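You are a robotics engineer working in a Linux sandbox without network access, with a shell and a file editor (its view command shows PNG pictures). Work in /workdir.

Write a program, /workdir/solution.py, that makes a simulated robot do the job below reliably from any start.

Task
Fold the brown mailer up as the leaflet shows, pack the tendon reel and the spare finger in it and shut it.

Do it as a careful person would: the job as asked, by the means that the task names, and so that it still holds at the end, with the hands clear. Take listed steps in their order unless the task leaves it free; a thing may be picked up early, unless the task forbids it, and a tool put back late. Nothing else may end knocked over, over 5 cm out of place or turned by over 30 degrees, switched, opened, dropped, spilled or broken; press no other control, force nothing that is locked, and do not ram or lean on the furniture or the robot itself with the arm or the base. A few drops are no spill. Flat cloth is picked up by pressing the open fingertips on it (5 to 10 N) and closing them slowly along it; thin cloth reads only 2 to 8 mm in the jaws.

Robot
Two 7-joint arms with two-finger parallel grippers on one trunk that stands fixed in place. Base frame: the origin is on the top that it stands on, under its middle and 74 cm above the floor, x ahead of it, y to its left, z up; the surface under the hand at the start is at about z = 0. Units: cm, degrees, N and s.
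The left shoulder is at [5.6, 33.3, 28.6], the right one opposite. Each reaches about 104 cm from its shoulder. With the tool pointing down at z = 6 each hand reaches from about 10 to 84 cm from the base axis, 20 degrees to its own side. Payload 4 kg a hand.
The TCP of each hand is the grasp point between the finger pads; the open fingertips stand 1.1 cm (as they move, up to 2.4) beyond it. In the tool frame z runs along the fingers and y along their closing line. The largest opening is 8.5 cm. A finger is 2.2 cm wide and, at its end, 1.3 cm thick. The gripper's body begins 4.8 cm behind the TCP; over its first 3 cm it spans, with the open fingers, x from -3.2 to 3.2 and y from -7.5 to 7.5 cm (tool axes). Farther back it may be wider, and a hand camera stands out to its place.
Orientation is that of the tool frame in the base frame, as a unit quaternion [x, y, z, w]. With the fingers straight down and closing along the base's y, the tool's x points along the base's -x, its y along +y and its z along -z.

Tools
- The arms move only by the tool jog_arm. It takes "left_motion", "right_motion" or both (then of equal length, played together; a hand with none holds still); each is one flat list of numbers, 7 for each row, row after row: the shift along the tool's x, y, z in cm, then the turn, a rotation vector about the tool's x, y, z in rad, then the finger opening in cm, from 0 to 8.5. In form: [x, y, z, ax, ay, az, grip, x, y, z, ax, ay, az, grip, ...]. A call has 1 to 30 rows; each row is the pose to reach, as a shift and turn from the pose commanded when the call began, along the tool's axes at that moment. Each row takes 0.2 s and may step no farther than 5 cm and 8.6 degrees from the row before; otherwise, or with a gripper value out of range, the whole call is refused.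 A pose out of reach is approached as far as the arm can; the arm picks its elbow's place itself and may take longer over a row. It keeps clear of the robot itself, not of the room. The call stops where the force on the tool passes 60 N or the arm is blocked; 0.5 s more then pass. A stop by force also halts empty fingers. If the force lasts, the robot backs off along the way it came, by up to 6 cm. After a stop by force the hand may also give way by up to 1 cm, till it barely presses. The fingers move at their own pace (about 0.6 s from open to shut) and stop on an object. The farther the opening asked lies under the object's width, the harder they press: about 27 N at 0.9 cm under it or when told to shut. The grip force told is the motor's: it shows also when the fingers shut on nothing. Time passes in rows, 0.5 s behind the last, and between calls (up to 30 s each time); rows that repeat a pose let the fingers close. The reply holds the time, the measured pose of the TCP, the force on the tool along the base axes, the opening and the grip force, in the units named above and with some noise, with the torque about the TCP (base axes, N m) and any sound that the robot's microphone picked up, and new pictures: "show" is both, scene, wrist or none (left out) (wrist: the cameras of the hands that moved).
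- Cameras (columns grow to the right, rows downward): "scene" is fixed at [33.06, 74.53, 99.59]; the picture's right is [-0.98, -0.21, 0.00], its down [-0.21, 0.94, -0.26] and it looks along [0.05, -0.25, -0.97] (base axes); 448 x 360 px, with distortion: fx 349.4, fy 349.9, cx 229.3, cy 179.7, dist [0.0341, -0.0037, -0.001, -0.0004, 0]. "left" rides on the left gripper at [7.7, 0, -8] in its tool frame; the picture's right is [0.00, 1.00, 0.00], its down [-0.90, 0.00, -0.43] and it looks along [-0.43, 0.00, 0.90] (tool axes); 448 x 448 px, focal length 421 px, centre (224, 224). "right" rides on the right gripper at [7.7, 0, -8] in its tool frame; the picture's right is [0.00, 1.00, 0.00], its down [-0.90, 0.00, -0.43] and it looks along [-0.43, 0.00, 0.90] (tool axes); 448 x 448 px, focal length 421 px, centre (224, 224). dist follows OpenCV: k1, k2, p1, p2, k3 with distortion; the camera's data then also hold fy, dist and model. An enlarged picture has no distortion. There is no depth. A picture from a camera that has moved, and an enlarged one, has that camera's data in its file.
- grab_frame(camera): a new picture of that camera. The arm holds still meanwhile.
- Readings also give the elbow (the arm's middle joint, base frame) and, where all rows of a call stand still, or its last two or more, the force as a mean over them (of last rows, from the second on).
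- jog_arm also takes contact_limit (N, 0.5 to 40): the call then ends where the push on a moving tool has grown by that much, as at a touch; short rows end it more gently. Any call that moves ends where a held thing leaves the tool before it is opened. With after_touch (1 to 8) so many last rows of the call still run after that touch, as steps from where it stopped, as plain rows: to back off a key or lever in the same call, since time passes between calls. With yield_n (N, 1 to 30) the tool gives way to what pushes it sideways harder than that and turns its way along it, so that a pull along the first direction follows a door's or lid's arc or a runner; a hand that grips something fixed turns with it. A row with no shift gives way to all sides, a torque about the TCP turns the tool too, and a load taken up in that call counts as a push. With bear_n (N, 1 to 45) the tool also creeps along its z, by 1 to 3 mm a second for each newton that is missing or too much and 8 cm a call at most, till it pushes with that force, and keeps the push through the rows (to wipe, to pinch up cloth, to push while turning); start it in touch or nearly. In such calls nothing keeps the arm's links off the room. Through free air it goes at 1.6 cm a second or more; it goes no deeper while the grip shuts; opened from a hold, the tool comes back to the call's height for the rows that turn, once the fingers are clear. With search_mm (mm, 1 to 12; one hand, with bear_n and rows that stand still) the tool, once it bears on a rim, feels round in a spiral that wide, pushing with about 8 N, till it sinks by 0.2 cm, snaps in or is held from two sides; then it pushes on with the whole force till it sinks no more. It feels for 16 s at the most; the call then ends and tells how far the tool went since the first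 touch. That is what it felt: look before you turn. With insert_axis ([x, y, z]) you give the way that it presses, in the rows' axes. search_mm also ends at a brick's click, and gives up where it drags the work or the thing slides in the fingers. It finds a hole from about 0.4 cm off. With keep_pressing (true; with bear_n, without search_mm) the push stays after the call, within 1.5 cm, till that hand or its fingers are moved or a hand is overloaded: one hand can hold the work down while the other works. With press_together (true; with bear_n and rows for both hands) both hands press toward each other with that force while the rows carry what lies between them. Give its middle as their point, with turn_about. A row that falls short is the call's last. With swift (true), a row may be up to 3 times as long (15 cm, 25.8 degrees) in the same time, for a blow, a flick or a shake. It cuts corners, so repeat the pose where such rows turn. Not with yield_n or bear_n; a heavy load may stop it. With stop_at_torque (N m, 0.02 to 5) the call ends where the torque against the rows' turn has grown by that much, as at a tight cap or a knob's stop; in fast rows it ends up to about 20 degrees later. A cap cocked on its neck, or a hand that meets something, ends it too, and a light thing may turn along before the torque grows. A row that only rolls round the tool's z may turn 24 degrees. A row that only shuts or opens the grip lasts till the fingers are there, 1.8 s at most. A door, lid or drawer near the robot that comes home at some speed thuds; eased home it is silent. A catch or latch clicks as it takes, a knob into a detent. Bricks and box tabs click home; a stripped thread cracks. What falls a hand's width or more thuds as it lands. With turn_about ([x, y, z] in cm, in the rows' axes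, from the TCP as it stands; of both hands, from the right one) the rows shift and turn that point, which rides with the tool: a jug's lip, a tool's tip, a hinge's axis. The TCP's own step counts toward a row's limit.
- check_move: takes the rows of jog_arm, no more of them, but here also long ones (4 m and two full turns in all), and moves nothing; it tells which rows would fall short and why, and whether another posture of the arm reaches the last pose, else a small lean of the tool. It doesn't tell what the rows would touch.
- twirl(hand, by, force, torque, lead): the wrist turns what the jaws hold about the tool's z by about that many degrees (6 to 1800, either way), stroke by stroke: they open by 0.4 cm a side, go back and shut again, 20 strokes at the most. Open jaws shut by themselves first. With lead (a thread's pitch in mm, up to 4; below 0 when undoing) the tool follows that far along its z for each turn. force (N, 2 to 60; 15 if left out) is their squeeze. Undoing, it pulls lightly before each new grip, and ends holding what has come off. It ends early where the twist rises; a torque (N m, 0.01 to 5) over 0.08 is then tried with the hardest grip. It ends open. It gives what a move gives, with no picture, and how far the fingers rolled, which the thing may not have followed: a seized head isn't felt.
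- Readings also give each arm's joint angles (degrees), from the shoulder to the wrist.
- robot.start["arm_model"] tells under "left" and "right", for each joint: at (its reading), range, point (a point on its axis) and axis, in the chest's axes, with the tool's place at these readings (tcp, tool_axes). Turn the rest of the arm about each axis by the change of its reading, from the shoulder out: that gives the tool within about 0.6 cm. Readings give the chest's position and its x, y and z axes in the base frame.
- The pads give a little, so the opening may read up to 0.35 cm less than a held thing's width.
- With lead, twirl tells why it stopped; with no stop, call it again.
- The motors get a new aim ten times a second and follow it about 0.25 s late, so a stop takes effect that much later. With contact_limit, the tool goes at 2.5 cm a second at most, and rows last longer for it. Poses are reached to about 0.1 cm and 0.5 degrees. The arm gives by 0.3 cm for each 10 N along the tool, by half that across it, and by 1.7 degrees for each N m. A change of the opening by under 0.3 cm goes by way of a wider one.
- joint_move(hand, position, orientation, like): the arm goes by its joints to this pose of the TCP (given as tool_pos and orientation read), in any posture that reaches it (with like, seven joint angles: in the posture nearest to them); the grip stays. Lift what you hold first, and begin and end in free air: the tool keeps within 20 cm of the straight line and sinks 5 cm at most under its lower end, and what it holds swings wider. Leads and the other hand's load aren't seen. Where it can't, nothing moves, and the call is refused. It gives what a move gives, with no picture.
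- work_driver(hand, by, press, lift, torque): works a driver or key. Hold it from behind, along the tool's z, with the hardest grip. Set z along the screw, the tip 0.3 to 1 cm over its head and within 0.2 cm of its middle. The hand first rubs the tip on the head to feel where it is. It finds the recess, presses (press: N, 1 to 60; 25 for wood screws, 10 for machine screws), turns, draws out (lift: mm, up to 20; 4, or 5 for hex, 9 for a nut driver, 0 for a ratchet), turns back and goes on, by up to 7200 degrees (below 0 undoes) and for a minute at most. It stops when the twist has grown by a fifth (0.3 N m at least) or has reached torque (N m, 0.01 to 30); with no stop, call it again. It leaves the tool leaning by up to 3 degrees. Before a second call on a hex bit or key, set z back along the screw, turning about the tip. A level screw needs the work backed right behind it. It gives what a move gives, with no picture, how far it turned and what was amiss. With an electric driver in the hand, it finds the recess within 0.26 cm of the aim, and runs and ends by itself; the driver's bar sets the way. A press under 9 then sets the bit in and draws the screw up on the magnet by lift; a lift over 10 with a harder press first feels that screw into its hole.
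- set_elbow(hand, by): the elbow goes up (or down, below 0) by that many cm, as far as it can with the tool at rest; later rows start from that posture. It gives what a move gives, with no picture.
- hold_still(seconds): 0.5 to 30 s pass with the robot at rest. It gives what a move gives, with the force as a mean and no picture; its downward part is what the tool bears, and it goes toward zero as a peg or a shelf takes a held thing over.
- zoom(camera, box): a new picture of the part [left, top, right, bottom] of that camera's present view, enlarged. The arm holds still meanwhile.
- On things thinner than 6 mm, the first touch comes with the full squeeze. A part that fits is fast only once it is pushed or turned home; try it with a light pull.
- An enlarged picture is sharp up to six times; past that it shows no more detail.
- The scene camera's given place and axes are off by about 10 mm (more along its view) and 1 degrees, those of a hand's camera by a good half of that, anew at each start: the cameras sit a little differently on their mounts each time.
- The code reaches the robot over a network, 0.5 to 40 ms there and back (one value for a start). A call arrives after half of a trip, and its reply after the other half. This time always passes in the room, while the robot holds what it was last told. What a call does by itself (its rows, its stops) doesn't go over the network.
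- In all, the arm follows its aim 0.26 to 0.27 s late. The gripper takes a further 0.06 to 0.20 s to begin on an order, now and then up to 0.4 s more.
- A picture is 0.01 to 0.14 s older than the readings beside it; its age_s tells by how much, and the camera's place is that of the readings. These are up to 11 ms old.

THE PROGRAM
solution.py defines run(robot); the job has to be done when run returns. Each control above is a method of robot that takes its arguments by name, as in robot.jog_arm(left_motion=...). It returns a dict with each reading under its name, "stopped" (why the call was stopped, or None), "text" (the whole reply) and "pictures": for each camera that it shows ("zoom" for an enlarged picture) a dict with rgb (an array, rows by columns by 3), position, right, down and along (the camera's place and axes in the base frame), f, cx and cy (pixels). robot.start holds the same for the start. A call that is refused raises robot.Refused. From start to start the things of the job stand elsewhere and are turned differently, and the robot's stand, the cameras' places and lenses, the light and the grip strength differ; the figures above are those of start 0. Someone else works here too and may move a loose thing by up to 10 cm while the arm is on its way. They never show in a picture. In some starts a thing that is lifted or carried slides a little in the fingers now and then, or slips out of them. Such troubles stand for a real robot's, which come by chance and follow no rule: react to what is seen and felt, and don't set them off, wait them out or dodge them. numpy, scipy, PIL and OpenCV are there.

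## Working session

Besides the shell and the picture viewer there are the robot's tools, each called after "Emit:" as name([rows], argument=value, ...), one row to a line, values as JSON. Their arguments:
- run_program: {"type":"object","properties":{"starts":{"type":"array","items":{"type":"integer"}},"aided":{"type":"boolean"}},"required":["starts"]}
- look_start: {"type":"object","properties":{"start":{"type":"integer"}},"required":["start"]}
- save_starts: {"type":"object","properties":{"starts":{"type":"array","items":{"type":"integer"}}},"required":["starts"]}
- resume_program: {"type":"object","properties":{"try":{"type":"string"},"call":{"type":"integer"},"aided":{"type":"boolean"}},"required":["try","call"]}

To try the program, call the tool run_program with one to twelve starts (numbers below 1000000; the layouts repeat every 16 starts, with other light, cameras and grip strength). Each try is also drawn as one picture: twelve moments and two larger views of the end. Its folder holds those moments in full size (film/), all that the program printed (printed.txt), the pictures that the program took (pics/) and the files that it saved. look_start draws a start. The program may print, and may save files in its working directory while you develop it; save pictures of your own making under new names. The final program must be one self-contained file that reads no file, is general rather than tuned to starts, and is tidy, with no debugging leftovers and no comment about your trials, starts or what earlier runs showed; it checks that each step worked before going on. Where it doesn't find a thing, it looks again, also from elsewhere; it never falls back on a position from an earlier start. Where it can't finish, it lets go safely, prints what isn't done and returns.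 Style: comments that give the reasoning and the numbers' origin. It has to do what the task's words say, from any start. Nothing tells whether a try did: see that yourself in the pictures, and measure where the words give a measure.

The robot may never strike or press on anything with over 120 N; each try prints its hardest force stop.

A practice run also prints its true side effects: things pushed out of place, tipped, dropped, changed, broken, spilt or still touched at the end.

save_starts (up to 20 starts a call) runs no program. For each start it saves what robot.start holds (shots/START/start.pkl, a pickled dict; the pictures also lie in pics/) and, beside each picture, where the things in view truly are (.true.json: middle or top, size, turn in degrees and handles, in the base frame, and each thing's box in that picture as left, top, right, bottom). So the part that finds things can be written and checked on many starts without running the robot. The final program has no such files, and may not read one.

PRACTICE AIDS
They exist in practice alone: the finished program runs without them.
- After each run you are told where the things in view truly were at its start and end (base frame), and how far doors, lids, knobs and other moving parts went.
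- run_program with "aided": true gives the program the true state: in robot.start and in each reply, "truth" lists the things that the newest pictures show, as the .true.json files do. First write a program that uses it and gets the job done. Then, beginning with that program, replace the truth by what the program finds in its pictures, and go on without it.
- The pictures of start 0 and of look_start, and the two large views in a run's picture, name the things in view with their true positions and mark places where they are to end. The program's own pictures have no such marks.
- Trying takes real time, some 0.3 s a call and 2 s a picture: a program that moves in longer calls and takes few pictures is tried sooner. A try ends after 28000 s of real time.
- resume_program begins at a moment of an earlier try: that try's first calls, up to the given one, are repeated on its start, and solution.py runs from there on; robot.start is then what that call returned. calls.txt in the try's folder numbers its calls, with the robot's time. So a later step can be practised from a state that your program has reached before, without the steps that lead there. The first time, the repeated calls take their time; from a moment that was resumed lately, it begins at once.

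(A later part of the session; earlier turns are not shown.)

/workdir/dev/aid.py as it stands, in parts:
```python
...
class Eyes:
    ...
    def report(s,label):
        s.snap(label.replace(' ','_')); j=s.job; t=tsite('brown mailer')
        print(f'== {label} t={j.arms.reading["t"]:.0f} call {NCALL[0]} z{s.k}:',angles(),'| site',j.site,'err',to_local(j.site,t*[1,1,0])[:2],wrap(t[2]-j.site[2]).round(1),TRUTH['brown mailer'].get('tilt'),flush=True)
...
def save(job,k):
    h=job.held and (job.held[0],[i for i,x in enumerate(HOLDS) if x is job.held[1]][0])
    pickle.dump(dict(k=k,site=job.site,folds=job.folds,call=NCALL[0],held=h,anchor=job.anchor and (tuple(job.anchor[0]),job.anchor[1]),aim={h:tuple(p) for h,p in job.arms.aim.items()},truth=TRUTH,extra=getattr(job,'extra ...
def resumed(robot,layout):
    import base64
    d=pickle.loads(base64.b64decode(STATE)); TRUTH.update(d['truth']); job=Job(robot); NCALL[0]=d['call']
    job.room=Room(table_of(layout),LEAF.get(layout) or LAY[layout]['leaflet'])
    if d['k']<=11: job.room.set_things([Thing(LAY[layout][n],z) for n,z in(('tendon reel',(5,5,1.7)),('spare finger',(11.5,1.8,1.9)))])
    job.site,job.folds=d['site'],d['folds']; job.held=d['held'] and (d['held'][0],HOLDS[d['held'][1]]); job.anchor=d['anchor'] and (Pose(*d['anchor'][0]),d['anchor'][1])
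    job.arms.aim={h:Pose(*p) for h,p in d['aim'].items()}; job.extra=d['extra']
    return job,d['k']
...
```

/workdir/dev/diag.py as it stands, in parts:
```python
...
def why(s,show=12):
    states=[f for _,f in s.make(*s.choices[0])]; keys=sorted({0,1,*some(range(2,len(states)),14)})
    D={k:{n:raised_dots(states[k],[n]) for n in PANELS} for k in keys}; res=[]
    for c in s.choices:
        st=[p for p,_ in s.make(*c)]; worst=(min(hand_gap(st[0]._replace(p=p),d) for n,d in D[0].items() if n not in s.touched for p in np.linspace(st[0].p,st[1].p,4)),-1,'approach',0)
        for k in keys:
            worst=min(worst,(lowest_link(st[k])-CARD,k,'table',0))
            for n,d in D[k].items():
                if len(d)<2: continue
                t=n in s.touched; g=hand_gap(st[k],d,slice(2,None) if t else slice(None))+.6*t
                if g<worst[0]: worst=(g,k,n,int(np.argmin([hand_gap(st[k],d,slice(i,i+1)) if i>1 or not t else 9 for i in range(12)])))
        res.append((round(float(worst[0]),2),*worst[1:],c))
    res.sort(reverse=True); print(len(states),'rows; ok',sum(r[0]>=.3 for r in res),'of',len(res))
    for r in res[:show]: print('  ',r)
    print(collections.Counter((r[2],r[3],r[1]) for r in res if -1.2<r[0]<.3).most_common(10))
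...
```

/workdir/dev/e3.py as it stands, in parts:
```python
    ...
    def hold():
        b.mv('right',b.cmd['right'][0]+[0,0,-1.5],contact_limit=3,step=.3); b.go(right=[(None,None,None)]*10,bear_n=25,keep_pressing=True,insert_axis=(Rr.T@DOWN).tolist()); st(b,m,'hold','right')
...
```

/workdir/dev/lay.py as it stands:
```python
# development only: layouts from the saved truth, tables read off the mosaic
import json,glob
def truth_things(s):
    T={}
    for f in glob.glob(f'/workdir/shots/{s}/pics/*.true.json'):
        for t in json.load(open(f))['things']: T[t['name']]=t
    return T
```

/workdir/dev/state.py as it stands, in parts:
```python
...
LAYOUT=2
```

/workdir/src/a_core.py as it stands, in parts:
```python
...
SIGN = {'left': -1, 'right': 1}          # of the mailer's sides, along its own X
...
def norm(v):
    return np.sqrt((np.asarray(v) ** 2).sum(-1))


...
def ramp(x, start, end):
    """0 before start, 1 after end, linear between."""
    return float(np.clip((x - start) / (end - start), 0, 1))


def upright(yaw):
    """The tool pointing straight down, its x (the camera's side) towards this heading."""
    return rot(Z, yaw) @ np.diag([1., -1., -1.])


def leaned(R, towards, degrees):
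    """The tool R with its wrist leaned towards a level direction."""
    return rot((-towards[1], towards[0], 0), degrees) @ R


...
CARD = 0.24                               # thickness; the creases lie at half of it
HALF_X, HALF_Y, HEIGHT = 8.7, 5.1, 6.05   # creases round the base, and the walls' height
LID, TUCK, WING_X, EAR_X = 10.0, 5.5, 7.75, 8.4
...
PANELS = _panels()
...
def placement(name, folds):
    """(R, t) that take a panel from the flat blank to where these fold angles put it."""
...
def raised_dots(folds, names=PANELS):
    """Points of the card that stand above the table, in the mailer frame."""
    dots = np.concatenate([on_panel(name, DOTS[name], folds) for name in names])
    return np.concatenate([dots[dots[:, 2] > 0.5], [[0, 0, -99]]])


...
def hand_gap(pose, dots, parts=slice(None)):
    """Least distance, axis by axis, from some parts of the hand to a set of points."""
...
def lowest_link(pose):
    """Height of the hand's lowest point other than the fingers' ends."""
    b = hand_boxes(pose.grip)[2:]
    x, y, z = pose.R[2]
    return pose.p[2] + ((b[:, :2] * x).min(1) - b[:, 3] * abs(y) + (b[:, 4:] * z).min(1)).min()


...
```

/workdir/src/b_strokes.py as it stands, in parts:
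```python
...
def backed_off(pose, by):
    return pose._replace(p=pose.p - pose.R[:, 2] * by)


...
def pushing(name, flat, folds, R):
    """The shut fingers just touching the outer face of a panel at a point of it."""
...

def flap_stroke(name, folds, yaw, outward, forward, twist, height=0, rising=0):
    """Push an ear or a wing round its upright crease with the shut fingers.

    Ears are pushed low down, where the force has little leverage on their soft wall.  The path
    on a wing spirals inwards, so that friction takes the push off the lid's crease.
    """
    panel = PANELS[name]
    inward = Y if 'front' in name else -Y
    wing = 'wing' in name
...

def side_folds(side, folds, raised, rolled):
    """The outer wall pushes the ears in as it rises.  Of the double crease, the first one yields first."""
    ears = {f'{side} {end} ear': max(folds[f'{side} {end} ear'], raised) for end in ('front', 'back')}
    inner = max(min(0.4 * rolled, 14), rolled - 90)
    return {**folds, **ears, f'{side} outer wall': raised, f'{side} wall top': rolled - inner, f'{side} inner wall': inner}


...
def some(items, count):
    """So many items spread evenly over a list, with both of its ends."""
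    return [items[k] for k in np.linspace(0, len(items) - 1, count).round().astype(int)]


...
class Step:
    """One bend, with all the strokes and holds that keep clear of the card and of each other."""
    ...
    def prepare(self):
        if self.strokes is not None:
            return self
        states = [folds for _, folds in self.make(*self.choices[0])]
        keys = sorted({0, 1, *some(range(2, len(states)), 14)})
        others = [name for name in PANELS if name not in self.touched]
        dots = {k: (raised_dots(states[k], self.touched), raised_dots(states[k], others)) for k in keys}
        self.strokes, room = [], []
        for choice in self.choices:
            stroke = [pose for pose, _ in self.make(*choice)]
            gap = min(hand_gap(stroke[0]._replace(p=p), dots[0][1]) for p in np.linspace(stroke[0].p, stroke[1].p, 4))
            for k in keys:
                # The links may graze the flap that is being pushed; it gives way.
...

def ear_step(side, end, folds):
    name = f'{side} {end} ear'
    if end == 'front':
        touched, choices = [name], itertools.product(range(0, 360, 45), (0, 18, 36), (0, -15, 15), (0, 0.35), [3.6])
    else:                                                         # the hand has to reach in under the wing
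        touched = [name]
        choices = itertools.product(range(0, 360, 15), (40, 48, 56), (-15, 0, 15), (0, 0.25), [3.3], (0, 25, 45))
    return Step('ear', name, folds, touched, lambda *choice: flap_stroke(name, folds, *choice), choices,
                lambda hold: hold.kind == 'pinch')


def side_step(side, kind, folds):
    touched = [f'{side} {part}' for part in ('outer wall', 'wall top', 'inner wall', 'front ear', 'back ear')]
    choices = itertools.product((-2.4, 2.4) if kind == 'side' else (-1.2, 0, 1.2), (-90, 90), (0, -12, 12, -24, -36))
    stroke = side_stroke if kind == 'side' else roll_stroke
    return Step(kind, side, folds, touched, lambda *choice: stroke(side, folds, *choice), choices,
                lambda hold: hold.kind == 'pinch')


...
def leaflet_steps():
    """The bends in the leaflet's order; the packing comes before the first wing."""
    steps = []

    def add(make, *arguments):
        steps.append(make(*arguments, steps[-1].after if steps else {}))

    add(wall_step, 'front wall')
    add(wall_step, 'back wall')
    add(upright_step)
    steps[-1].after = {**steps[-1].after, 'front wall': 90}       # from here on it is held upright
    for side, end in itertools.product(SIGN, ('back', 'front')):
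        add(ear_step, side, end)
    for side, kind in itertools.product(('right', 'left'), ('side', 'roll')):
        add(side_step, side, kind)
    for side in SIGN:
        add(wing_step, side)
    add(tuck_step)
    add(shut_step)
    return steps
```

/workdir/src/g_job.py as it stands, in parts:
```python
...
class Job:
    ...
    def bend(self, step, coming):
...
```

```bash
cd /workdir
cat > /tmp/a.py <<'E'
exec(open('/workdir/dev/off.py').read().split("if __name__")[0])
name='right back ear'
for lid in (0,-12,-25,-43,-58):
    print('lid',lid)
    for ang,rad,away in ((-46,4.3,1.3),(-20,4.3,0),(10,4.3,0),(45,4,0),(90,3.6,0),(130,3.5,0),(166,3.5,0)):
        f={'back wall':88,'lid':lid,'front wall':90,name:ang}
        own=raised_dots(f,[name]); oth=raised_dots(f,set(PANELS)-{name}); res=[]
        for yaw in range(0,360,20):
            for lx in range(-10,61,10):
                for ly in range(-40,41,10):
                    if np.hypot(lx,ly)>58: continue
                    R=leaned(upright(yaw),np.array([lx,ly])+1e-9,np.hypot(lx,ly))
                    P=pushing(name,(8.4+rad,5.1+3.3),f,R); P=P._replace(p=P.p-placement(name,f)[0][:,2]*away)
                    g=min(hand_gap(P,own,slice(2,None))+.6,hand_gap(P,oth),lowest_link(P)-CARD)
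                    if g>.7: res.append((round(np.hypot(lx,ly)),lx,ly,yaw))
        res.sort(); print('  ',ang,len(res),res[:9])
E
time python /tmp/a.py
```

```text
lid 0
   -46 318 [(10, 0, 10, 60), (10, 0, 10, 80), (10, 0, 10, 100), (14, -10, 10, 60), (14, -10, 10, 80), (14, -10, 10, 100), (14, 10, 10, 60), (14, 10, 10, 80), (14, 10, 10, 100)]
   -20 334 [(20, 0, 20, 40), (20, 0, 20, 60), (20, 20, 0, 260), (22, -10, 20, 60), (22, 10, 20, 40), (22, 10, 20, 60), (22, 10, 20, 80), (22, 10, 20, 100), (22, 10, 20, 280)]
   10 353 [(28, 20, -20, 120), (28, 20, -20, 140), (28, 20, -20, 300), (28, 20, -20, 320), (28, 20, -20, 340), (28, 20, 20, 20), (28, 20, 20, 40), (28, 20, 20, 60), (28, 20, 20, 80)]
   45 259 [(20, 0, -20, 80), (20, 0, -20, 260), (20, 0, -20, 280), (20, 0, -20, 300), (22, 10, -20, 80), (22, 10, -20, 100), (22, 10, -20, 260), (22, 10, -20, 280), (22, 10, -20, 300)]
   90 122 [(20, 0, -20, 260), (20, 0, -20, 280), (22, -10, -20, 240), (22, -10, -20, 260), (22, -10, -20, 280), (22, 10, -20, 60), (22, 10, -20, 80), (22, 10, -20, 240), (22, 10, -20, 260)]
   130 66 [(20, 0, -20, 240), (20, 0, -20, 260), (20, 0, -20, 280), (20, 0, -20, 300), (22, -10, -20, 240), (22, -10, -20, 260), (22, -10, -20, 280), (22, -10, -20, 300), (22, 10, -20, 240)]
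   166 28 [(20, 0, -20, 260), (20, 0, -20, 280), (22, -10, -20, 260), (22, -10, -20, 280), (22, 10, -20, 260), (22, 10, -20, 280), (28, 20, -20, 260), (30, 0, -30, 260), (30, 0, -30, 280)]
lid -12
   -46 234 [(20, 0, 20, 60), (20, 0, 20, 80), (20, 0, 20, 100), (22, -10, 20, 60), (22, -10, 20, 80), (22, -10, 20, 100), (22, -10, 20, 120), (22, 10, 20, 60), (22, 10, 20, 80)]
   -20 292 [(22, 10, 20, 100), (22, 20, 10, 260), (28, 20, 20, 40), (28, 20, 20, 60), (28, 20, 20, 80), (28, 20, 20, 100), (28, 20, 20, 240), (28, 20, 20, 260), (28, 20, 20, 280)]
   10 349 [(22, 20, -10, 140), (22, 20, -10, 320), (28, 20, -20, 100), (28, 20, -20, 120), (28, 20, -20, 140), (28, 20, -20, 160), (28, 20, -20, 280), (28, 20, -20, 300), (28, 20, -20, 320)]
   45 279 [(10, 0, -10, 260), (10, 0, -10, 320), (14, 10, -10, 80), (14, 10, -10, 260), (14, 10, -10, 280), (14, 10, -10, 300), (14, 10, -10, 320), (20, 0, -20, 80), (20, 0, -20, 100)]
   90 175 [(10, 0, -10, 260), (10, 0, -10, 280), (10, 0, -10, 300), (14, -10, -10, 260), (14, -10, -10, 280), (14, -10, -10, 300), (14, 10, -10, 260), (14, 10, -10, 280), (14, 10, -10, 300)]
   130 110 [(10, 0, -10, 240), (10, 0, -10, 260), (10, 0, -10, 280), (10, 0, -10, 300), (14, -10, -10, 260), (14, -10, -10, 280), (14, 10, -10, 260), (14, 10, -10, 280), (14, 10, -10, 300)]
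   166 45 [(20, 0, -20, 260), (20, 0, -20, 280), (22, -10, -20, 260), (22, -10, -20, 280), (22, 10, -20, 240), (22, 10, -20, 260), (22, 10, -20, 280), (28, 20, -20, 240), (28, 20, -20, 260)]
lid -25
   -46 147 [(28, 20, 20, 40), (28, 20, 20, 60), (28, 20, 20, 80), (28, 20, 20, 260), (30, 0, 30, 60), (30, 0, 30, 80), (30, 0, 30, 100), (32, -10, 30, 60), (32, -10, 30, 80)]
   -20 240 [(28, 20, 20, 40), (28, 20, 20, 60), (28, 20, 20, 80), (28, 20, 20, 240), (28, 20, 20, 260), (32, 10, 30, 80), (32, 30, 10, 20), (32, 30, 10, 40), (32, 30, 10, 60)]
   10 358 [(22, 10, -20, 80), (22, 10, -20, 100), (22, 10, -20, 120), (22, 10, -20, 140), (22, 10, -20, 260), (22, 10, -20, 280), (22, 10, -20, 300), (22, 10, -20, 320), (22, 20, -10, 100)]
   45 324 [(10, 0, -10, 80), (10, 0, -10, 260), (10, 0, -10, 280), (10, 0, -10, 300), (10, 0, -10, 320), (10, 10, 0, 260), (10, 10, 0, 320), (14, -10, -10, 80), (14, -10, -10, 260)]
   90 230 [(0, 0, 0, 260), (0, 0, 0, 280), (0, 0, 0, 300), (10, -10, 0, 260), (10, -10, 0, 280), (10, -10, 0, 300), (10, 0, -10, 60), (10, 0, -10, 80), (10, 0, -10, 240)]
   130 156 [(0, 0, 0, 260), (0, 0, 0, 280), (10, -10, 0, 260), (10, -10, 0, 280), (10, 0, -10, 60), (10, 0, -10, 240), (10, 0, -10, 260), (10, 0, -10, 280), (10, 0, -10, 300)]
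   166 68 [(10, 0, -10, 280), (20, 0, -20, 60), (20, 0, -20, 120), (20, 0, -20, 240), (20, 0, -20, 260), (20, 0, -20, 280), (20, 0, -20, 300), (22, -10, -20, 260), (22, -10, -20, 280)]
lid -43
   -46 67 [(36, 20, 30, 60), (36, 20, 30, 80), (36, 20, 30, 240), (36, 20, 30, 260), (36, 30, 20, 60), (36, 30, 20, 240), (41, 10, 40, 60), (41, 10, 40, 80), (41, 10, 40, 260)]
   -20 183 [(36, 20, 30, 40), (36, 20, 30, 60), (36, 20, 30, 220), (36, 20, 30, 240), (36, 30, 20, 40), (36, 30, 20, 220), (40, 40, 0, 0), (40, 40, 0, 20), (40, 40, 0, 140)]
   10 408 [(14, 10, -10, 100), (14, 10, -10, 140), (14, 10, -10, 280), (14, 10, -10, 320), (20, 0, -20, 120), (20, 0, -20, 140), (20, 0, -20, 300), (20, 0, -20, 320), (20, 20, 0, 100)]
   45 405 [(0, 0, 0, 80), (0, 0, 0, 100), (0, 0, 0, 140), (0, 0, 0, 260), (0, 0, 0, 280), (0, 0, 0, 300), (0, 0, 0, 320), (10, -10, 0, 280), (10, 0, -10, 60)]
   90 309 [(0, 0, 0, 80), (0, 0, 0, 260), (0, 0, 0, 280), (0, 0, 0, 300), (10, -10, 0, 80), (10, -10, 0, 260), (10, -10, 0, 280), (10, -10, 0, 300), (10, 0, -10, 40)]
   130 215 [(0, 0, 0, 60), (0, 0, 0, 240), (0, 0, 0, 260), (0, 0, 0, 280), (0, 0, 0, 300), (10, -10, 0, 260), (10, -10, 0, 280), (10, 0, -10, 40), (10, 0, -10, 60)]
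   166 85 [(10, 0, -10, 100), (10, 0, -10, 280), (20, 0, -20, 60), (20, 0, -20, 80), (20, 0, -20, 100), (20, 0, -20, 120), (20, 0, -20, 240), (20, 0, -20, 260), (20, 0, -20, 280)]
lid -58
   -46 9 [(50, 30, 40, 60), (50, 30, 40, 240), (50, 40, 30, 40), (50, 40, 30, 60), (50, 40, 30, 220), (50, 40, 30, 240), (54, 50, 20, 220), (57, 40, 40, 220), (57, 40, 40, 240)]
   -20 114 [(41, 40, -10, 160), (41, 40, -10, 340), (42, 30, -30, 140), (42, 30, -30, 320), (45, 40, -20, 100), (45, 40, -20, 120), (45, 40, -20, 140), (45, 40, -20, 160), (45, 40, -20, 280)]
   10 430 [(14, 10, -10, 120), (14, 10, -10, 140), (14, 10, -10, 300), (14, 10, -10, 320), (20, 0, -20, 40), (20, 0, -20, 120), (20, 0, -20, 140), (20, 0, -20, 220), (20, 0, -20, 300)]
   45 473 [(0, 0, 0, 60), (0, 0, 0, 80), (0, 0, 0, 100), (0, 0, 0, 120), (0, 0, 0, 140), (0, 0, 0, 240), (0, 0, 0, 260), (0, 0, 0, 280), (0, 0, 0, 300)]
   90 388 [(0, 0, 0, 60), (0, 0, 0, 80), (0, 0, 0, 100), (0, 0, 0, 120), (0, 0, 0, 140), (0, 0, 0, 240), (0, 0, 0, 260), (0, 0, 0, 280), (0, 0, 0, 300)]
   130 260 [(0, 0, 0, 60), (0, 0, 0, 80), (0, 0, 0, 100), (0, 0, 0, 120), (0, 0, 0, 140), (0, 0, 0, 240), (0, 0, 0, 260), (0, 0, 0, 280), (0, 0, 0, 300)]
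   166 85 [(10, 0, -10, 100), (10, 0, -10, 280), (20, 0, -20, 60), (20, 0, -20, 80), (20, 0, -20, 100), (20, 0, -20, 120), (20, 0, -20, 240), (20, 0, -20, 260), (20, 0, -20, 280)]
real	0m41.362s
user	0m40.563s
sys	0m0.187s
```

```bash
cd /workdir && python - <<'E'
p='src/b_strokes.py'; s=open(p).read()
a=s.index("def flap_stroke("); b=s.index("def side_folds(")
s=s[:a]+'''def ear_stroke(name, folds, yaw, first, last):
    """Push an ear round its upright crease with the shut fingers, almost flat against its wall.

    It then rests square.  One that stuck out would ride up the rising side and lay its wall back.
    `first` and `last` are the hand's lean (outwards, away from the box) at the stroke's ends; on
    the way to a back ear it has to lean well outwards to get round the wing.
    """
    out, back = PANELS[name].out, 'back' in name
    away, furthest, rest = (Y if back else -Y), 166, 88
    leans = np.array([first, first, (max(first[0], 30), 0), last] if back else [first] * 4)

    def at(angle, pressing=True):
        flat = (out[0] * (EAR_X + 4.3 - 0.8 * ramp(angle, 20, 80)), away[1] * (HALF_Y + 3.5))
        now = {**folds, name: angle}
        if pressing and back:                                     # the free wall gives a little under the push
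            now['back wall'] += 6 * np.cos(np.radians(angle))
        lean = sum(way * np.interp(angle, (-46, -25, 10, 80), part) for way, part in zip((out, away), leans.T))
        R = leaned(upright(yaw), lean + 1e-9, norm(lean))
        return pushing(name, flat, now, R), {**now, name: angle if pressing else max(angle, rest)}

    start = min(folds.get(name, 0), 0)
    behind = at(start, False)[0]
    behind = behind._replace(p=behind.p - placement(name, folds)[0][:, 2] * 1.3)
    easing = [at(angle, False) for angle in range(furthest - 14, rest - 20, -14)]
    return ([(backed_off(behind, 5), folds), (behind, folds)]
            + [at(angle) for angle in [*range(start, 30, 7), *range(35, furthest, 11)] + [furthest] * 5]
            + easing + [(backed_off(easing[-1][0], 6), easing[-1][1])])


'''+s[b:]
a=s.index("def ear_step("); b=s.index("def side_step(")
s=s[:a]+'''def ear_step(side, end, folds):
    name = f'{side} {end} ear'
    if end == 'front':
        choices = [(yaw, lean, lean) for yaw in range(0, 360, 30) for lean in itertools.product((0, 18, 34), (-15, 0, 15))]
    else:
        choices = itertools.product(range(0, 360, 20), ((18, 35), (30, 27), (42, 15)), ((0, -14), (15, -14), (28, -14)))
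    return Step('ear', name, folds, [name], lambda *choice: ear_stroke(name, folds, *choice), choices,
                lambda hold: hold.kind == 'pinch')


'''+s[b:]
s=s.replace("keys = sorted({0, 1, *some(range(2, len(states)), 14)})","keys = sorted({0, 1, *some(range(2, len(states)), 22)})")
s=s.replace("""    for side in SIGN:
        add(wing_step, side)
    add(tuck_step)
    add(shut_step)
""","")
open(p,'w').write(s)
p='dev/diag.py'; s=open(p).read(); s=s.replace("len(states)),14)","len(states)),22)"); open(p,'w').write(s)
E
python dev/diag.py 5 32; python dev/diag.py 6 3
```

```text
37 rows; ok 4 of 162
   (0.37, -1, 'approach', 0, (320, (42, 15), (15, -14)))
   (0.37, -1, 'approach', 0, (320, (42, 15), (0, -14)))
   (0.37, -1, 'approach', 0, (140, (42, 15), (15, -14)))
   (0.37, -1, 'approach', 0, (140, (42, 15), (0, -14)))
   (0.28, 25, 'front wall', 5, (340, (42, 15), (0, -14)))
   (0.28, 25, 'front wall', 5, (160, (42, 15), (0, -14)))
   (0.27, 7, 'right lid wing', 6, (320, (30, 27), (15, -14)))
   (0.27, 7, 'right lid wing', 6, (320, (30, 27), (0, -14)))
   (0.27, 7, 'right lid wing', 6, (140, (30, 27), (15, -14)))
   (0.27, 7, 'right lid wing', 6, (140, (30, 27), (0, -14)))
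   (0.24, 8, 'right lid wing', 4, (340, (30, 27), (0, -14)))
   (0.24, 8, 'right lid wing', 4, (160, (30, 27), (0, -14)))
   (0.23, 30, 'right lid wing', 5, (340, (42, 15), (15, -14)))
   (0.23, 30, 'right lid wing', 5, (340, (30, 27), (15, -14)))
   (0.23, 30, 'right lid wing', 5, (160, (42, 15), (15, -14)))
   (0.23, 30, 'right lid wing', 5, (160, (30, 27), (15, -14)))
   (-0.14, 2, 'lid', 5, (300, (30, 27), (28, -14)))
   (-0.14, 2, 'lid', 5, (300, (30, 27), (15, -14)))
   (-0.14, 2, 'lid', 5, (300, (30, 27), (0, -14)))
   (-0.14, 2, 'lid', 5, (120, (30, 27), (28, -14)))
   (-0.14, 2, 'lid', 5, (120, (30, 27), (15, -14)))
   (-0.14, 2, 'lid', 5, (120, (30, 27), (0, -14)))
   (-0.17, 15, 'right lid wing', 5, (180, (42, 15), (15, -14)))
   (-0.17, 15, 'right lid wing', 5, (0, (42, 15), (15, -14)))
   (-0.22, -1, 'approach', 0, (300, (42, 15), (28, -14)))
   (-0.22, -1, 'approach', 0, (300, (42, 15), (15, -14)))
   (-0.22, -1, 'approach', 0, (300, (42, 15), (0, -14)))
   (-0.22, -1, 'approach', 0, (120, (42, 15), (28, -14)))
   (-0.22, -1, 'approach', 0, (120, (42, 15), (15, -14)))
   (-0.22, -1, 'approach', 0, (120, (42, 15), (0, -14)))
   (-0.23, 7, 'right lid wing', 6, (320, (18, 35), (15, -14)))
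   (-0.23, 7, 'right lid wing', 6, (320, (18, 35), (0, -14)))
[(('right lid wing', 6, 7), 24), (('right lid wing', 5, 12), 18), (('approach', 0, -1), 15), (('right lid wing', 5, 10), 12), (('right lid wing', 5, 30), 10), (('right lid wing', 5, 15), 9), (('right front ear', 5, 23), 9), (('right lid wing', 5, 13), 8), (('lid', 5, 2), 6), (('right lid wing', 5, 25), 6)]
31 rows; ok 8 of 108
   (0.47, 14, 'right back ear', 0, (270, (0, 0), (0, 0)))
   (0.47, 14, 'right back ear', 0, (90, (0, 0), (0, 0)))
   (0.47, 13, 'right back ear', 1, (240, (0, 0), (0, 0)))
[(('front wall', 2, 19), 34), (('right back ear', 1, 14), 10), (('right lid wing', 5, 15), 8), (('front wall', 2, 18), 6), (('front wall', 3, 18), 4), (('front wall', 3, 19), 4), (('right back ear', 0, 14), 2), (('right back ear', 1, 27), 2), (('front wall', 2, 13), 2), (('front wall', 2, 25), 2)]
```

```bash
cd /workdir && python - <<'E'
p='src/b_strokes.py'; s=open(p).read()
a=s.index("def ear_stroke("); b=s.index("def side_folds(")
s=s[:a]+'''def ear_stroke(name, folds, yaw, leans):
    """Push an ear round its upright crease with the shut fingers, almost flat against its wall.

    It then rests square.  One that stuck out would ride up the rising side and lay its wall back.
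    `leans` lists the hand's turn and its lean (outwards, away from the box) at EAR_KNOTS.
    """
    out, back = PANELS[name].out, 'back' in name
    away, furthest, rest = (Y if back else -Y), 166, 88

    def at(angle, pressing=True):
        late = ramp(angle, 0, 70)                                 # by then the knuckles have to clear the walls
        flat = (out[0] * (EAR_X + 4.2 - 1.0 * late), away[1] * (HALF_Y + 3.3 + 0.8 * late))
        now = {**folds, name: angle}
        if pressing and back:                                     # the free wall gives a little under the push
            now['back wall'] += 6 * np.cos(np.radians(angle))
        turn, outwards, further = (np.interp(angle, EAR_KNOTS, part) for part in np.transpose(leans))
        lean = out * outwards + away * further
        R = leaned(upright(yaw + turn * out[0]), lean + 1e-9, norm(lean))
        return pushing(name, flat, now, R), {**now, name: angle if pressing else max(angle, rest)}

    start = min(folds.get(name, 0), 0)
    panel = placement(name, folds)[0]
    behind = at(start, False)[0]
    behind = behind._replace(p=behind.p - panel[:, 2] * 1.3)
    easing = [at(angle, False) for angle in range(furthest - 14, rest - 20, -14)]
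    return ([(behind._replace(p=behind.p + panel @ out * 3 + out + Z), folds), (behind, folds)]
            + [at(angle) for angle in [*range(start, 30, 7), *range(35, furthest, 11)] + [furthest] * 5]
            + easing + [(backed_off(easing[-1][0], 5), easing[-1][1])])


'''+s[b:]
s=s.replace("def ear_stroke(","EAR_KNOTS = (-46, -15, 20, 70, 166)\n\n\ndef ear_stroke(")
s=s.replace("choices = [(yaw, lean, lean) for yaw in range(0, 360, 30) for lean in itertools.product((0, 18, 34), (-15, 0, 15))]","choices = [(yaw, [(0, *lean)] * 5) for yaw in range(0, 360, 30) for lean in itertools.product((0, 18, 34), (-15, 0, 15))]")
open(p,'w').write(s)
E
cat > dev/opt_ear.py <<'E'
exec(open('/workdir/dev/off.py').read().split("if __name__")[0])
name='right back ear'; folds={'back wall':88,'lid':-43,'front wall':90,name:-46,'left back ear':-46,'right front ear':0}
states=[f for _,f in ear_stroke(name,folds,0,[(0,0,0)]*5)]
keys=[k for k in range(len(states)) if k<2 or states[k]!=states[k-1] or k==len(states)-1]
D={k:(raised_dots(states[k],[name]),raised_dots(states[k],set(PANELS)-{name})) for k in keys}
def ev(x,yaw,wl):
    L=x.reshape(5,3); st=[p for p,_ in ear_stroke(name,folds,yaw,L)]
    g=np.array([min(hand_gap(st[k],D[k][0],slice(2,None))+.6,hand_gap(st[k],D[k][1]),lowest_link(st[k])-CARD) for k in keys]+[hand_gap(st[0]._replace(p=p),D[0][1]) for p in np.linspace(st[0].p,st[1].p,4)[1:3]])
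    lean=norm(L[:,1:]); turn=norm(np.diff(L,axis=0)*[.6,1,1]).sum()
    return (np.maximum(1.0-g,0)**2).sum()*20+np.maximum(.8-g.min(),0)*40+wl*lean.max()+.03*lean.mean()+.03*turn,g.min(),lean.max(),turn
rng=np.random.default_rng(int(sys.argv[1]))
for yaw,x0,wl in eval(sys.argv[2]):
    m=np.array(x0,float).ravel(); C=np.eye(15)*64
    for it in range(34):
        P=rng.multivariate_normal(m,C,40); r=np.array([ev(p,yaw,wl)[0] for p in P]); E=P[np.argsort(r)[:9]]
        C=.75*C+.25*((E-m).T@(E-m))/9*1.15; m=E.mean(0)
    m=m.round(); print(yaw,m.reshape(5,3).astype(int).tolist(),np.round(ev(m,yaw,wl),2),flush=True)
E
A="[(-30,24,28),(-30,25,22),(0,20,-5),(0,5,-5),(0,0,-12)]"; B="[(20,42,15),(20,42,5),(10,30,-5),(0,10,-10),(-10,5,-14)]"
(timeout 550 python dev/opt_ear.py 1 "[(90,$A,.1),(320,$B,.1)]" > /tmp/o1 2>&1 & timeout 550 python dev/opt_ear.py 2 "[(270,$A,.1),(140,$B,.1)]" > /tmp/o2 2>&1; wait); cat /tmp/o1 /tmp/o2;  python dev/diag.py 6 3
```

```text
90 [[-37, 25, 37], [-92, 53, 11], [32, 30, -47], [-8, 4, -20], [-46, -8, -16]] [ 14.1   0.8  55.8 218.2]
320 [[29, 50, 17], [25, 49, 9], [7, 26, -5], [-15, 11, -15], [-46, 5, -21]] [ 9.1  0.9 52.8 80.2]
270 [[-24, 31, 27], [-76, 65, 18], [30, 30, -42], [-20, -2, -37], [6, -6, -30]] [ 21.2   0.7  67.5 202.9]
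140 [[47, 54, 8], [35, 45, 3], [2, 30, -4], [-20, 17, -9], [-44, 6, -19]] [ 9.2  0.9 54.6 78.3]Traceback (most recent call last):
  File "/workdir/dev/diag.py", line 18, in <module>
    if __name__=='__main__': why(leaflet_steps()[int(sys.argv[1])],int(sys.argv[2]) if len(sys.argv)>2 else 12)
                                 ~~~~~~~~~~~~~^^
  File "<string>", line 756, in leaflet_steps
  File "<string>", line 749, in add
  File "<string>", line 713, in ear_step
  File "<string>", line 641, in __init__
  File "<string>", line 713, in <lambda>
TypeError: ear_stroke() takes 4 positional arguments but 5 were given
```

```bash
cd /workdir && python - <<'E'
p='src/b_strokes.py'; s=open(p).read()
s=s.replace("choices = itertools.product(range(0, 360, 20), ((18, 35), (30, 27), (42, 15)), ((0, -14), (15, -14), (28, -14)))",
"""choices = [(yaw, [(0, *first), (-10, 48, 5), (-33, 24 + last / 2, -5), (-58, 9 + last, -13), (turn, last, -20)])
                   for yaw in (-20, -8, 4, 160, 172, 184) for first in ((52, 6), (48, 15)) for last in (3, 17, 30) for turn in (-70, -88)]""")
open(p,'w').write(s)
E
python dev/diag.py 5 50; python dev/diag.py 6 3
```

```text
37 rows; ok 72 of 72
   (0.84, -1, 'approach', 0, (184, [(0, 52, 6), (-10, 48, 5), (-33, 32.5, -5), (-58, 26, -13), (-88, 17, -20)]))
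   (0.84, -1, 'approach', 0, (184, [(0, 52, 6), (-10, 48, 5), (-33, 25.5, -5), (-58, 12, -13), (-88, 3, -20)]))
   (0.84, -1, 'approach', 0, (4, [(0, 52, 6), (-10, 48, 5), (-33, 32.5, -5), (-58, 26, -13), (-88, 17, -20)]))
   (0.84, -1, 'approach', 0, (4, [(0, 52, 6), (-10, 48, 5), (-33, 25.5, -5), (-58, 12, -13), (-88, 3, -20)]))
   (0.79, -1, 'approach', 0, (160, [(0, 48, 15), (-10, 48, 5), (-33, 32.5, -5), (-58, 26, -13), (-70, 17, -20)]))
   (0.79, -1, 'approach', 0, (160, [(0, 48, 15), (-10, 48, 5), (-33, 32.5, -5), (-58, 26, -13), (-88, 17, -20)]))
   (0.79, -1, 'approach', 0, (160, [(0, 48, 15), (-10, 48, 5), (-33, 25.5, -5), (-58, 12, -13), (-70, 3, -20)]))
   (0.79, -1, 'approach', 0, (160, [(0, 48, 15), (-10, 48, 5), (-33, 25.5, -5), (-58, 12, -13), (-88, 3, -20)]))
   (0.79, -1, 'approach', 0, (-20, [(0, 48, 15), (-10, 48, 5), (-33, 32.5, -5), (-58, 26, -13), (-70, 17, -20)]))
   (0.79, -1, 'approach', 0, (-20, [(0, 48, 15), (-10, 48, 5), (-33, 32.5, -5), (-58, 26, -13), (-88, 17, -20)]))
   (0.79, -1, 'approach', 0, (-20, [(0, 48, 15), (-10, 48, 5), (-33, 25.5, -5), (-58, 12, -13), (-70, 3, -20)]))
   (0.79, -1, 'approach', 0, (-20, [(0, 48, 15), (-10, 48, 5), (-33, 25.5, -5), (-58, 12, -13), (-88, 3, -20)]))
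   (0.75, 25, 'back wall', 0, (184, [(0, 52, 6), (-10, 48, 5), (-33, 39.0, -5), (-58, 39, -13), (-70, 30, -20)]))
   (0.75, 25, 'back wall', 0, (4, [(0, 52, 6), (-10, 48, 5), (-33, 39.0, -5), (-58, 39, -13), (-70, 30, -20)]))
   (0.74, 25, 'back wall', 0, (160, [(0, 48, 15), (-10, 48, 5), (-33, 39.0, -5), (-58, 39, -13), (-88, 30, -20)]))
   (0.74, 25, 'back wall', 0, (-20, [(0, 48, 15), (-10, 48, 5), (-33, 39.0, -5), (-58, 39, -13), (-88, 30, -20)]))
   (0.73, 25, 'back wall', 0, (184, [(0, 52, 6), (-10, 48, 5), (-33, 32.5, -5), (-58, 26, -13), (-70, 17, -20)]))
   (0.73, 25, 'back wall', 0, (4, [(0, 52, 6), (-10, 48, 5), (-33, 32.5, -5), (-58, 26, -13), (-70, 17, -20)]))
   (0.7, 25, 'back wall', 0, (184, [(0, 52, 6), (-10, 48, 5), (-33, 25.5, -5), (-58, 12, -13), (-70, 3, -20)]))
   (0.7, 25, 'back wall', 0, (4, [(0, 52, 6), (-10, 48, 5), (-33, 25.5, -5), (-58, 12, -13), (-70, 3, -20)]))
   (0.69, 25, 'back wall', 0, (160, [(0, 48, 15), (-10, 48, 5), (-33, 39.0, -5), (-58, 39, -13), (-70, 30, -20)]))
   (0.69, 25, 'back wall', 0, (-20, [(0, 48, 15), (-10, 48, 5), (-33, 39.0, -5), (-58, 39, -13), (-70, 30, -20)]))
   (0.68, 25, 'back wall', 0, (184, [(0, 52, 6), (-10, 48, 5), (-33, 39.0, -5), (-58, 39, -13), (-88, 30, -20)]))
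   (0.68, 25, 'back wall', 0, (4, [(0, 52, 6), (-10, 48, 5), (-33, 39.0, -5), (-58, 39, -13), (-88, 30, -20)]))
   (0.61, -1, 'approach', 0, (184, [(0, 48, 15), (-10, 48, 5), (-33, 39.0, -5), (-58, 39, -13), (-70, 30, -20)]))
   (0.61, -1, 'approach', 0, (184, [(0, 48, 15), (-10, 48, 5), (-33, 39.0, -5), (-58, 39, -13), (-88, 30, -20)]))
   (0.61, -1, 'approach', 0, (184, [(0, 48, 15), (-10, 48, 5), (-33, 32.5, -5), (-58, 26, -13), (-70, 17, -20)]))
   (0.61, -1, 'approach', 0, (184, [(0, 48, 15), (-10, 48, 5), (-33, 32.5, -5), (-58, 26, -13), (-88, 17, -20)]))
   (0.61, -1, 'approach', 0, (184, [(0, 48, 15), (-10, 48, 5), (-33, 25.5, -5), (-58, 12, -13), (-70, 3, -20)]))
   (0.61, -1, 'approach', 0, (184, [(0, 48, 15), (-10, 48, 5), (-33, 25.5, -5), (-58, 12, -13), (-88, 3, -20)]))
   (0.61, -1, 'approach', 0, (4, [(0, 48, 15), (-10, 48, 5), (-33, 39.0, -5), (-58, 39, -13), (-70, 30, -20)]))
   (0.61, -1, 'approach', 0, (4, [(0, 48, 15), (-10, 48, 5), (-33, 39.0, -5), (-58, 39, -13), (-88, 30, -20)]))
   (0.61, -1, 'approach', 0, (4, [(0, 48, 15), (-10, 48, 5), (-33, 32.5, -5), (-58, 26, -13), (-70, 17, -20)]))
   (0.61, -1, 'approach', 0, (4, [(0, 48, 15), (-10, 48, 5), (-33, 32.5, -5), (-58, 26, -13), (-88, 17, -20)]))
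   (0.61, -1, 'approach', 0, (4, [(0, 48, 15), (-10, 48, 5), (-33, 25.5, -5), (-58, 12, -13), (-70, 3, -20)]))
   (0.61, -1, 'approach', 0, (4, [(0, 48, 15), (-10, 48, 5), (-33, 25.5, -5), (-58, 12, -13), (-88, 3, -20)]))
   (0.6, -1, 'approach', 0, (172, [(0, 48, 15), (-10, 48, 5), (-33, 39.0, -5), (-58, 39, -13), (-70, 30, -20)]))
   (0.6, -1, 'approach', 0, (172, [(0, 48, 15), (-10, 48, 5), (-33, 39.0, -5), (-58, 39, -13), (-88, 30, -20)]))
   (0.6, -1, 'approach', 0, (172, [(0, 48, 15), (-10, 48, 5), (-33, 32.5, -5), (-58, 26, -13), (-70, 17, -20)]))
   (0.6, -1, 'approach', 0, (172, [(0, 48, 15), (-10, 48, 5), (-33, 32.5, -5), (-58, 26, -13), (-88, 17, -20)]))
   (0.6, -1, 'approach', 0, (172, [(0, 48, 15), (-10, 48, 5), (-33, 25.5, -5), (-58, 12, -13), (-70, 3, -20)]))
   (0.6, -1, 'approach', 0, (172, [(0, 48, 15), (-10, 48, 5), (-33, 25.5, -5), (-58, 12, -13), (-88, 3, -20)]))
   (0.6, -1, 'approach', 0, (-8, [(0, 48, 15), (-10, 48, 5), (-33, 39.0, -5), (-58, 39, -13), (-70, 30, -20)]))
   (0.6, -1, 'approach', 0, (-8, [(0, 48, 15), (-10, 48, 5), (-33, 39.0, -5), (-58, 39, -13), (-88, 30, -20)]))
   (0.6, -1, 'approach', 0, (-8, [(0, 48, 15), (-10, 48, 5), (-33, 32.5, -5), (-58, 26, -13), (-70, 17, -20)]))
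   (0.6, -1, 'approach', 0, (-8, [(0, 48, 15), (-10, 48, 5), (-33, 32.5, -5), (-58, 26, -13), (-88, 17, -20)]))
   (0.6, -1, 'approach', 0, (-8, [(0, 48, 15), (-10, 48, 5), (-33, 25.5, -5), (-58, 12, -13), (-70, 3, -20)]))
   (0.6, -1, 'approach', 0, (-8, [(0, 48, 15), (-10, 48, 5), (-33, 25.5, -5), (-58, 12, -13), (-88, 3, -20)]))
   (0.59, -1, 'approach', 0, (172, [(0, 52, 6), (-10, 48, 5), (-33, 39.0, -5), (-58, 39, -13), (-70, 30, -20)]))
   (0.59, -1, 'approach', 0, (172, [(0, 52, 6), (-10, 48, 5), (-33, 39.0, -5), (-58, 39, -13), (-88, 30, -20)]))
[]
31 rows; ok 45 of 108
   (0.78, 14, 'right back ear', 0, (270, [(0, 0, 0), (0, 0, 0), (0, 0, 0), (0, 0, 0), (0, 0, 0)]))
   (0.78, 14, 'right back ear', 0, (90, [(0, 0, 0), (0, 0, 0), (0, 0, 0), (0, 0, 0), (0, 0, 0)]))
   (0.7, 13, 'right back ear', 1, (240, [(0, 0, 0), (0, 0, 0), (0, 0, 0), (0, 0, 0), (0, 0, 0)]))
[(('front wall', 2, 19), 18), (('front wall', 2, 18), 6), (('front wall', 2, 17), 4), (('front wall', 2, 27), 2), (('right back ear', 1, 14), 2), (('front wall', 1, 19), 2), (('right lid wing', 5, 17), 2), (('right back ear', 1, 26), 2), (('lid', 5, 26), 2), (('right back ear', 2, 25), 2)]
```

```bash
cd /workdir && sed -i 's/R = leaned(upright(yaw + turn \* out\[0\]), lean/R = leaned(upright((yaw + turn) * out[0]), lean/' src/b_strokes.py && cat > dev/m7.py <<'E'
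def run(robot):
    job,k0=resumed(robot,LAYOUT); a=job.arms; job.eyes.pics=True
    s=[ear_step('right','back',job.folds)]; s.append(ear_step('right','front',s[-1].after)); s.append(side_step('right','side',s[-1].after)); s.append(side_step('right','roll',s[-1].after))
    for k,step in enumerate(s):
        job.eyes.chunk=(6,99,99,99)[k]; job.bend(step,s[k:]); job.eyes.report(step.subject); save(job,8+k)
E
./rs runs/051_start2 7 dev/m7.py
```

```text
resume 051_start2 call 153
```

Emit:
resume_program(try="051_start2", call=153, aided=true)

```text
start 2: the program crashed; ended at 391 s after 16 calls; force stops 0; side effects: wh mailer front is still touched; picture: runs/052_start2/film.png
truly, at the start (base frame, cm): brown mailer middle [27.5, 43.4, 0.1], turned -108.0 degrees; tendon reel middle [49.2, 59.3, 0.9], turned 172.0 degrees; brown mailer inside top [27.9, 43.3, 0.3], turned -108.0 degrees; spare finger middle [38.3, 64.7, 1.0], turned -44.0 degrees; brown mailer back wall middle [35.3, 40.9, 0.1], turned to -0.0 degrees (shut 90.0, open 0.0); leaflet middle [57.6, 15.3, 13.3], turned -138.0 degrees; brown mailer left back ear middle [38.4, 51.0, 0.1], turned to 0.0 degrees (shut 90.0, open 0.0); brown mailer lid middle [42.9, 38.4, 0.1], turned to -0.0 degrees (shut 90.0, open 0.0); brown mailer left lid wing middle [46.0, 47.8, 0.1], turned to 0.0 degrees (shut 90.0, open 0.0); brown mailer left outer wall middle [31.2, 54.6, 0.1], turned to -0.0 degrees (shut 90.0, open 0.0); brown mailer left wall top middle [32.2, 57.7, 0.1], turned to -0.0 degrees (shut 90.0, open 0.0); brown mailer tuck flap middle [50.2, 36.0, 0.1], turned to -0.0 degrees (shut 90.0, open 0.0); brown mailer right back ear middle [31.8, 30.8, 0.1], turned to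 0.0 degrees (shut 90.0, open 0.0); brown mailer right lid wing middle [39.8, 28.9, 0.1], turned to 0.0 degrees (shut 90.0, open 0.0); brown mailer left inner wall middle [33.2, 60.8, 0.1], turned to -0.0 degrees (shut 90.0, open 0.0); brown mailer front wall middle [19.8, 45.9, 0.1], turned to 0.0 degrees (shut 90.0, open 0.0)
truly, at the end (base frame, cm): brown mailer middle [36.1, 33.8, 0.1], turned 112.0 degrees; tendon reel middle [49.2, 59.3, 0.9], turned 172.0 degrees; brown mailer inside top [35.8, 33.6, 0.3], turned 112.0 degrees; spare finger middle [38.3, 64.7, 1.0], turned -44.0 degrees; brown mailer front wall middle [40.9, 35.7, 3.1], turned to 89.9 degrees (shut 90.0, open 0.0); brown mailer left front ear middle [42.0, 27.1, 3.0], turned to 89.4 degrees (shut 90.0, open 0.0); brown mailer left inner wall middle [39.2, 26.3, 3.3], turned to 95.8 degrees (shut 90.0, open 0.0); brown mailer left wall top middle [39.3, 26.0, 6.2], turned to 83.5 degrees (shut 90.0, open 0.0); brown mailer left outer wall middle [39.4, 25.7, 3.2], turned to 89.6 degrees (shut 90.0, open 0.0); brown mailer left back ear middle [36.4, 24.8, 3.2], turned to 89.4 degrees (shut 90.0, open 0.0); brown mailer back wall middle [31.2, 31.8, 3.2], turned to 85.7 degrees (shut 90.0, open 0.0); brown mailer right front ear middle [36.9, 45.6, 3.0], turned to -0.9 degrees (shut 90.0, open 0.0); brown mailer lid middle [27.6, 30.3, 9.5], turned to -43.2 degrees (shut 90.0, open 0.0); brown mailer left lid wing middle [31.3, 21.1, 9.6], turned to 0.8 degrees (shut 90.0, open 0.0); brown mailer right outer wall middle [31.7, 44.7, 0.1], turned to 0.2 degrees (shut 90.0, open 0.0); brown mailer right back ear middle [26.0, 40.5, 2.9], turned to -44.6 degrees (shut 90.0, open 0.0)
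truly, parts that move: brown mailer back wall turns from 90 (shut) to 0 (open) degrees: -0 at the start, -0 to 85.7 on the way, 85.7 at the end; brown mailer left back ear turns from 90 (shut) to 0 (open) degrees: 0 at the start, 0 to 90.1 on the way, 89.4 at the end; brown mailer lid turns from 90 (shut) to 0 (open) degrees: -0 at the start, -43.2 to -0 on the way, -43.2 at the end; brown mailer left lid wing turns from 90 (shut) to 0 (open) degrees: 0 at the start, 0 to 0.8 on the way, 0.8 at the end; brown mailer left outer wall turns from 90 (shut) to 0 (open) degrees: -0 at the start, -0 to 90.4 on the way, 89.6 at the end; brown mailer left wall top turns from 90 (shut) to 0 (open) degrees: -0 at the start, -0 to 99.3 on the way, 83.5 at the end; brown mailer tuck flap turns from 90 (shut) to 0 (open) degrees: -0 at the start, -0.4 to -0 on the way, -0.4 at the end; brown mailer right back ear turns from 90 (shut) to 0 (open) degrees: 0 at the start, -44.6 to 0 on the way, -44.6 at the end
   ~ left hand out of reach, approached as far as the arm can: row 1
   elbow left [19.91 33.69 68.29] [19.9, 31.92, 68.35]
  site error [-0.13  0.04] -0.1
   bw=86 e=0.0,0.0,0.0 fw=90 lbe=89 lfe=89 lid=-43 liw=96 low=90 lwing=1 lwt=84 rbe=-45 rfe=-1 rwt=1
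Traceback (most recent call last):
  File "solution.py", line 1511, in run
    job.eyes.chunk=(6,99,99,99)[k]; job.bend(step,s[k:]); job.eyes.report(step.subject); save(job,8+k)
                                    ~~~~~~~~^^^^^^^^^^^^
  File "solution.py", line 1412, in bend
    self.stroke(step, plan)
    ~~~~~~~~~~~^^^^^^^^^^^^
  File "solution.py", line 1349, in stroke
    self.travel(hand, path[0])
    ~~~~~~~~~~~^^^^^^^^^^^^^^^
  File "solution.py", line 1192, in travel
    raise Trouble(f'no free way for the {hand} hand')
<run_path>.Trouble: no free way for the left hand
```

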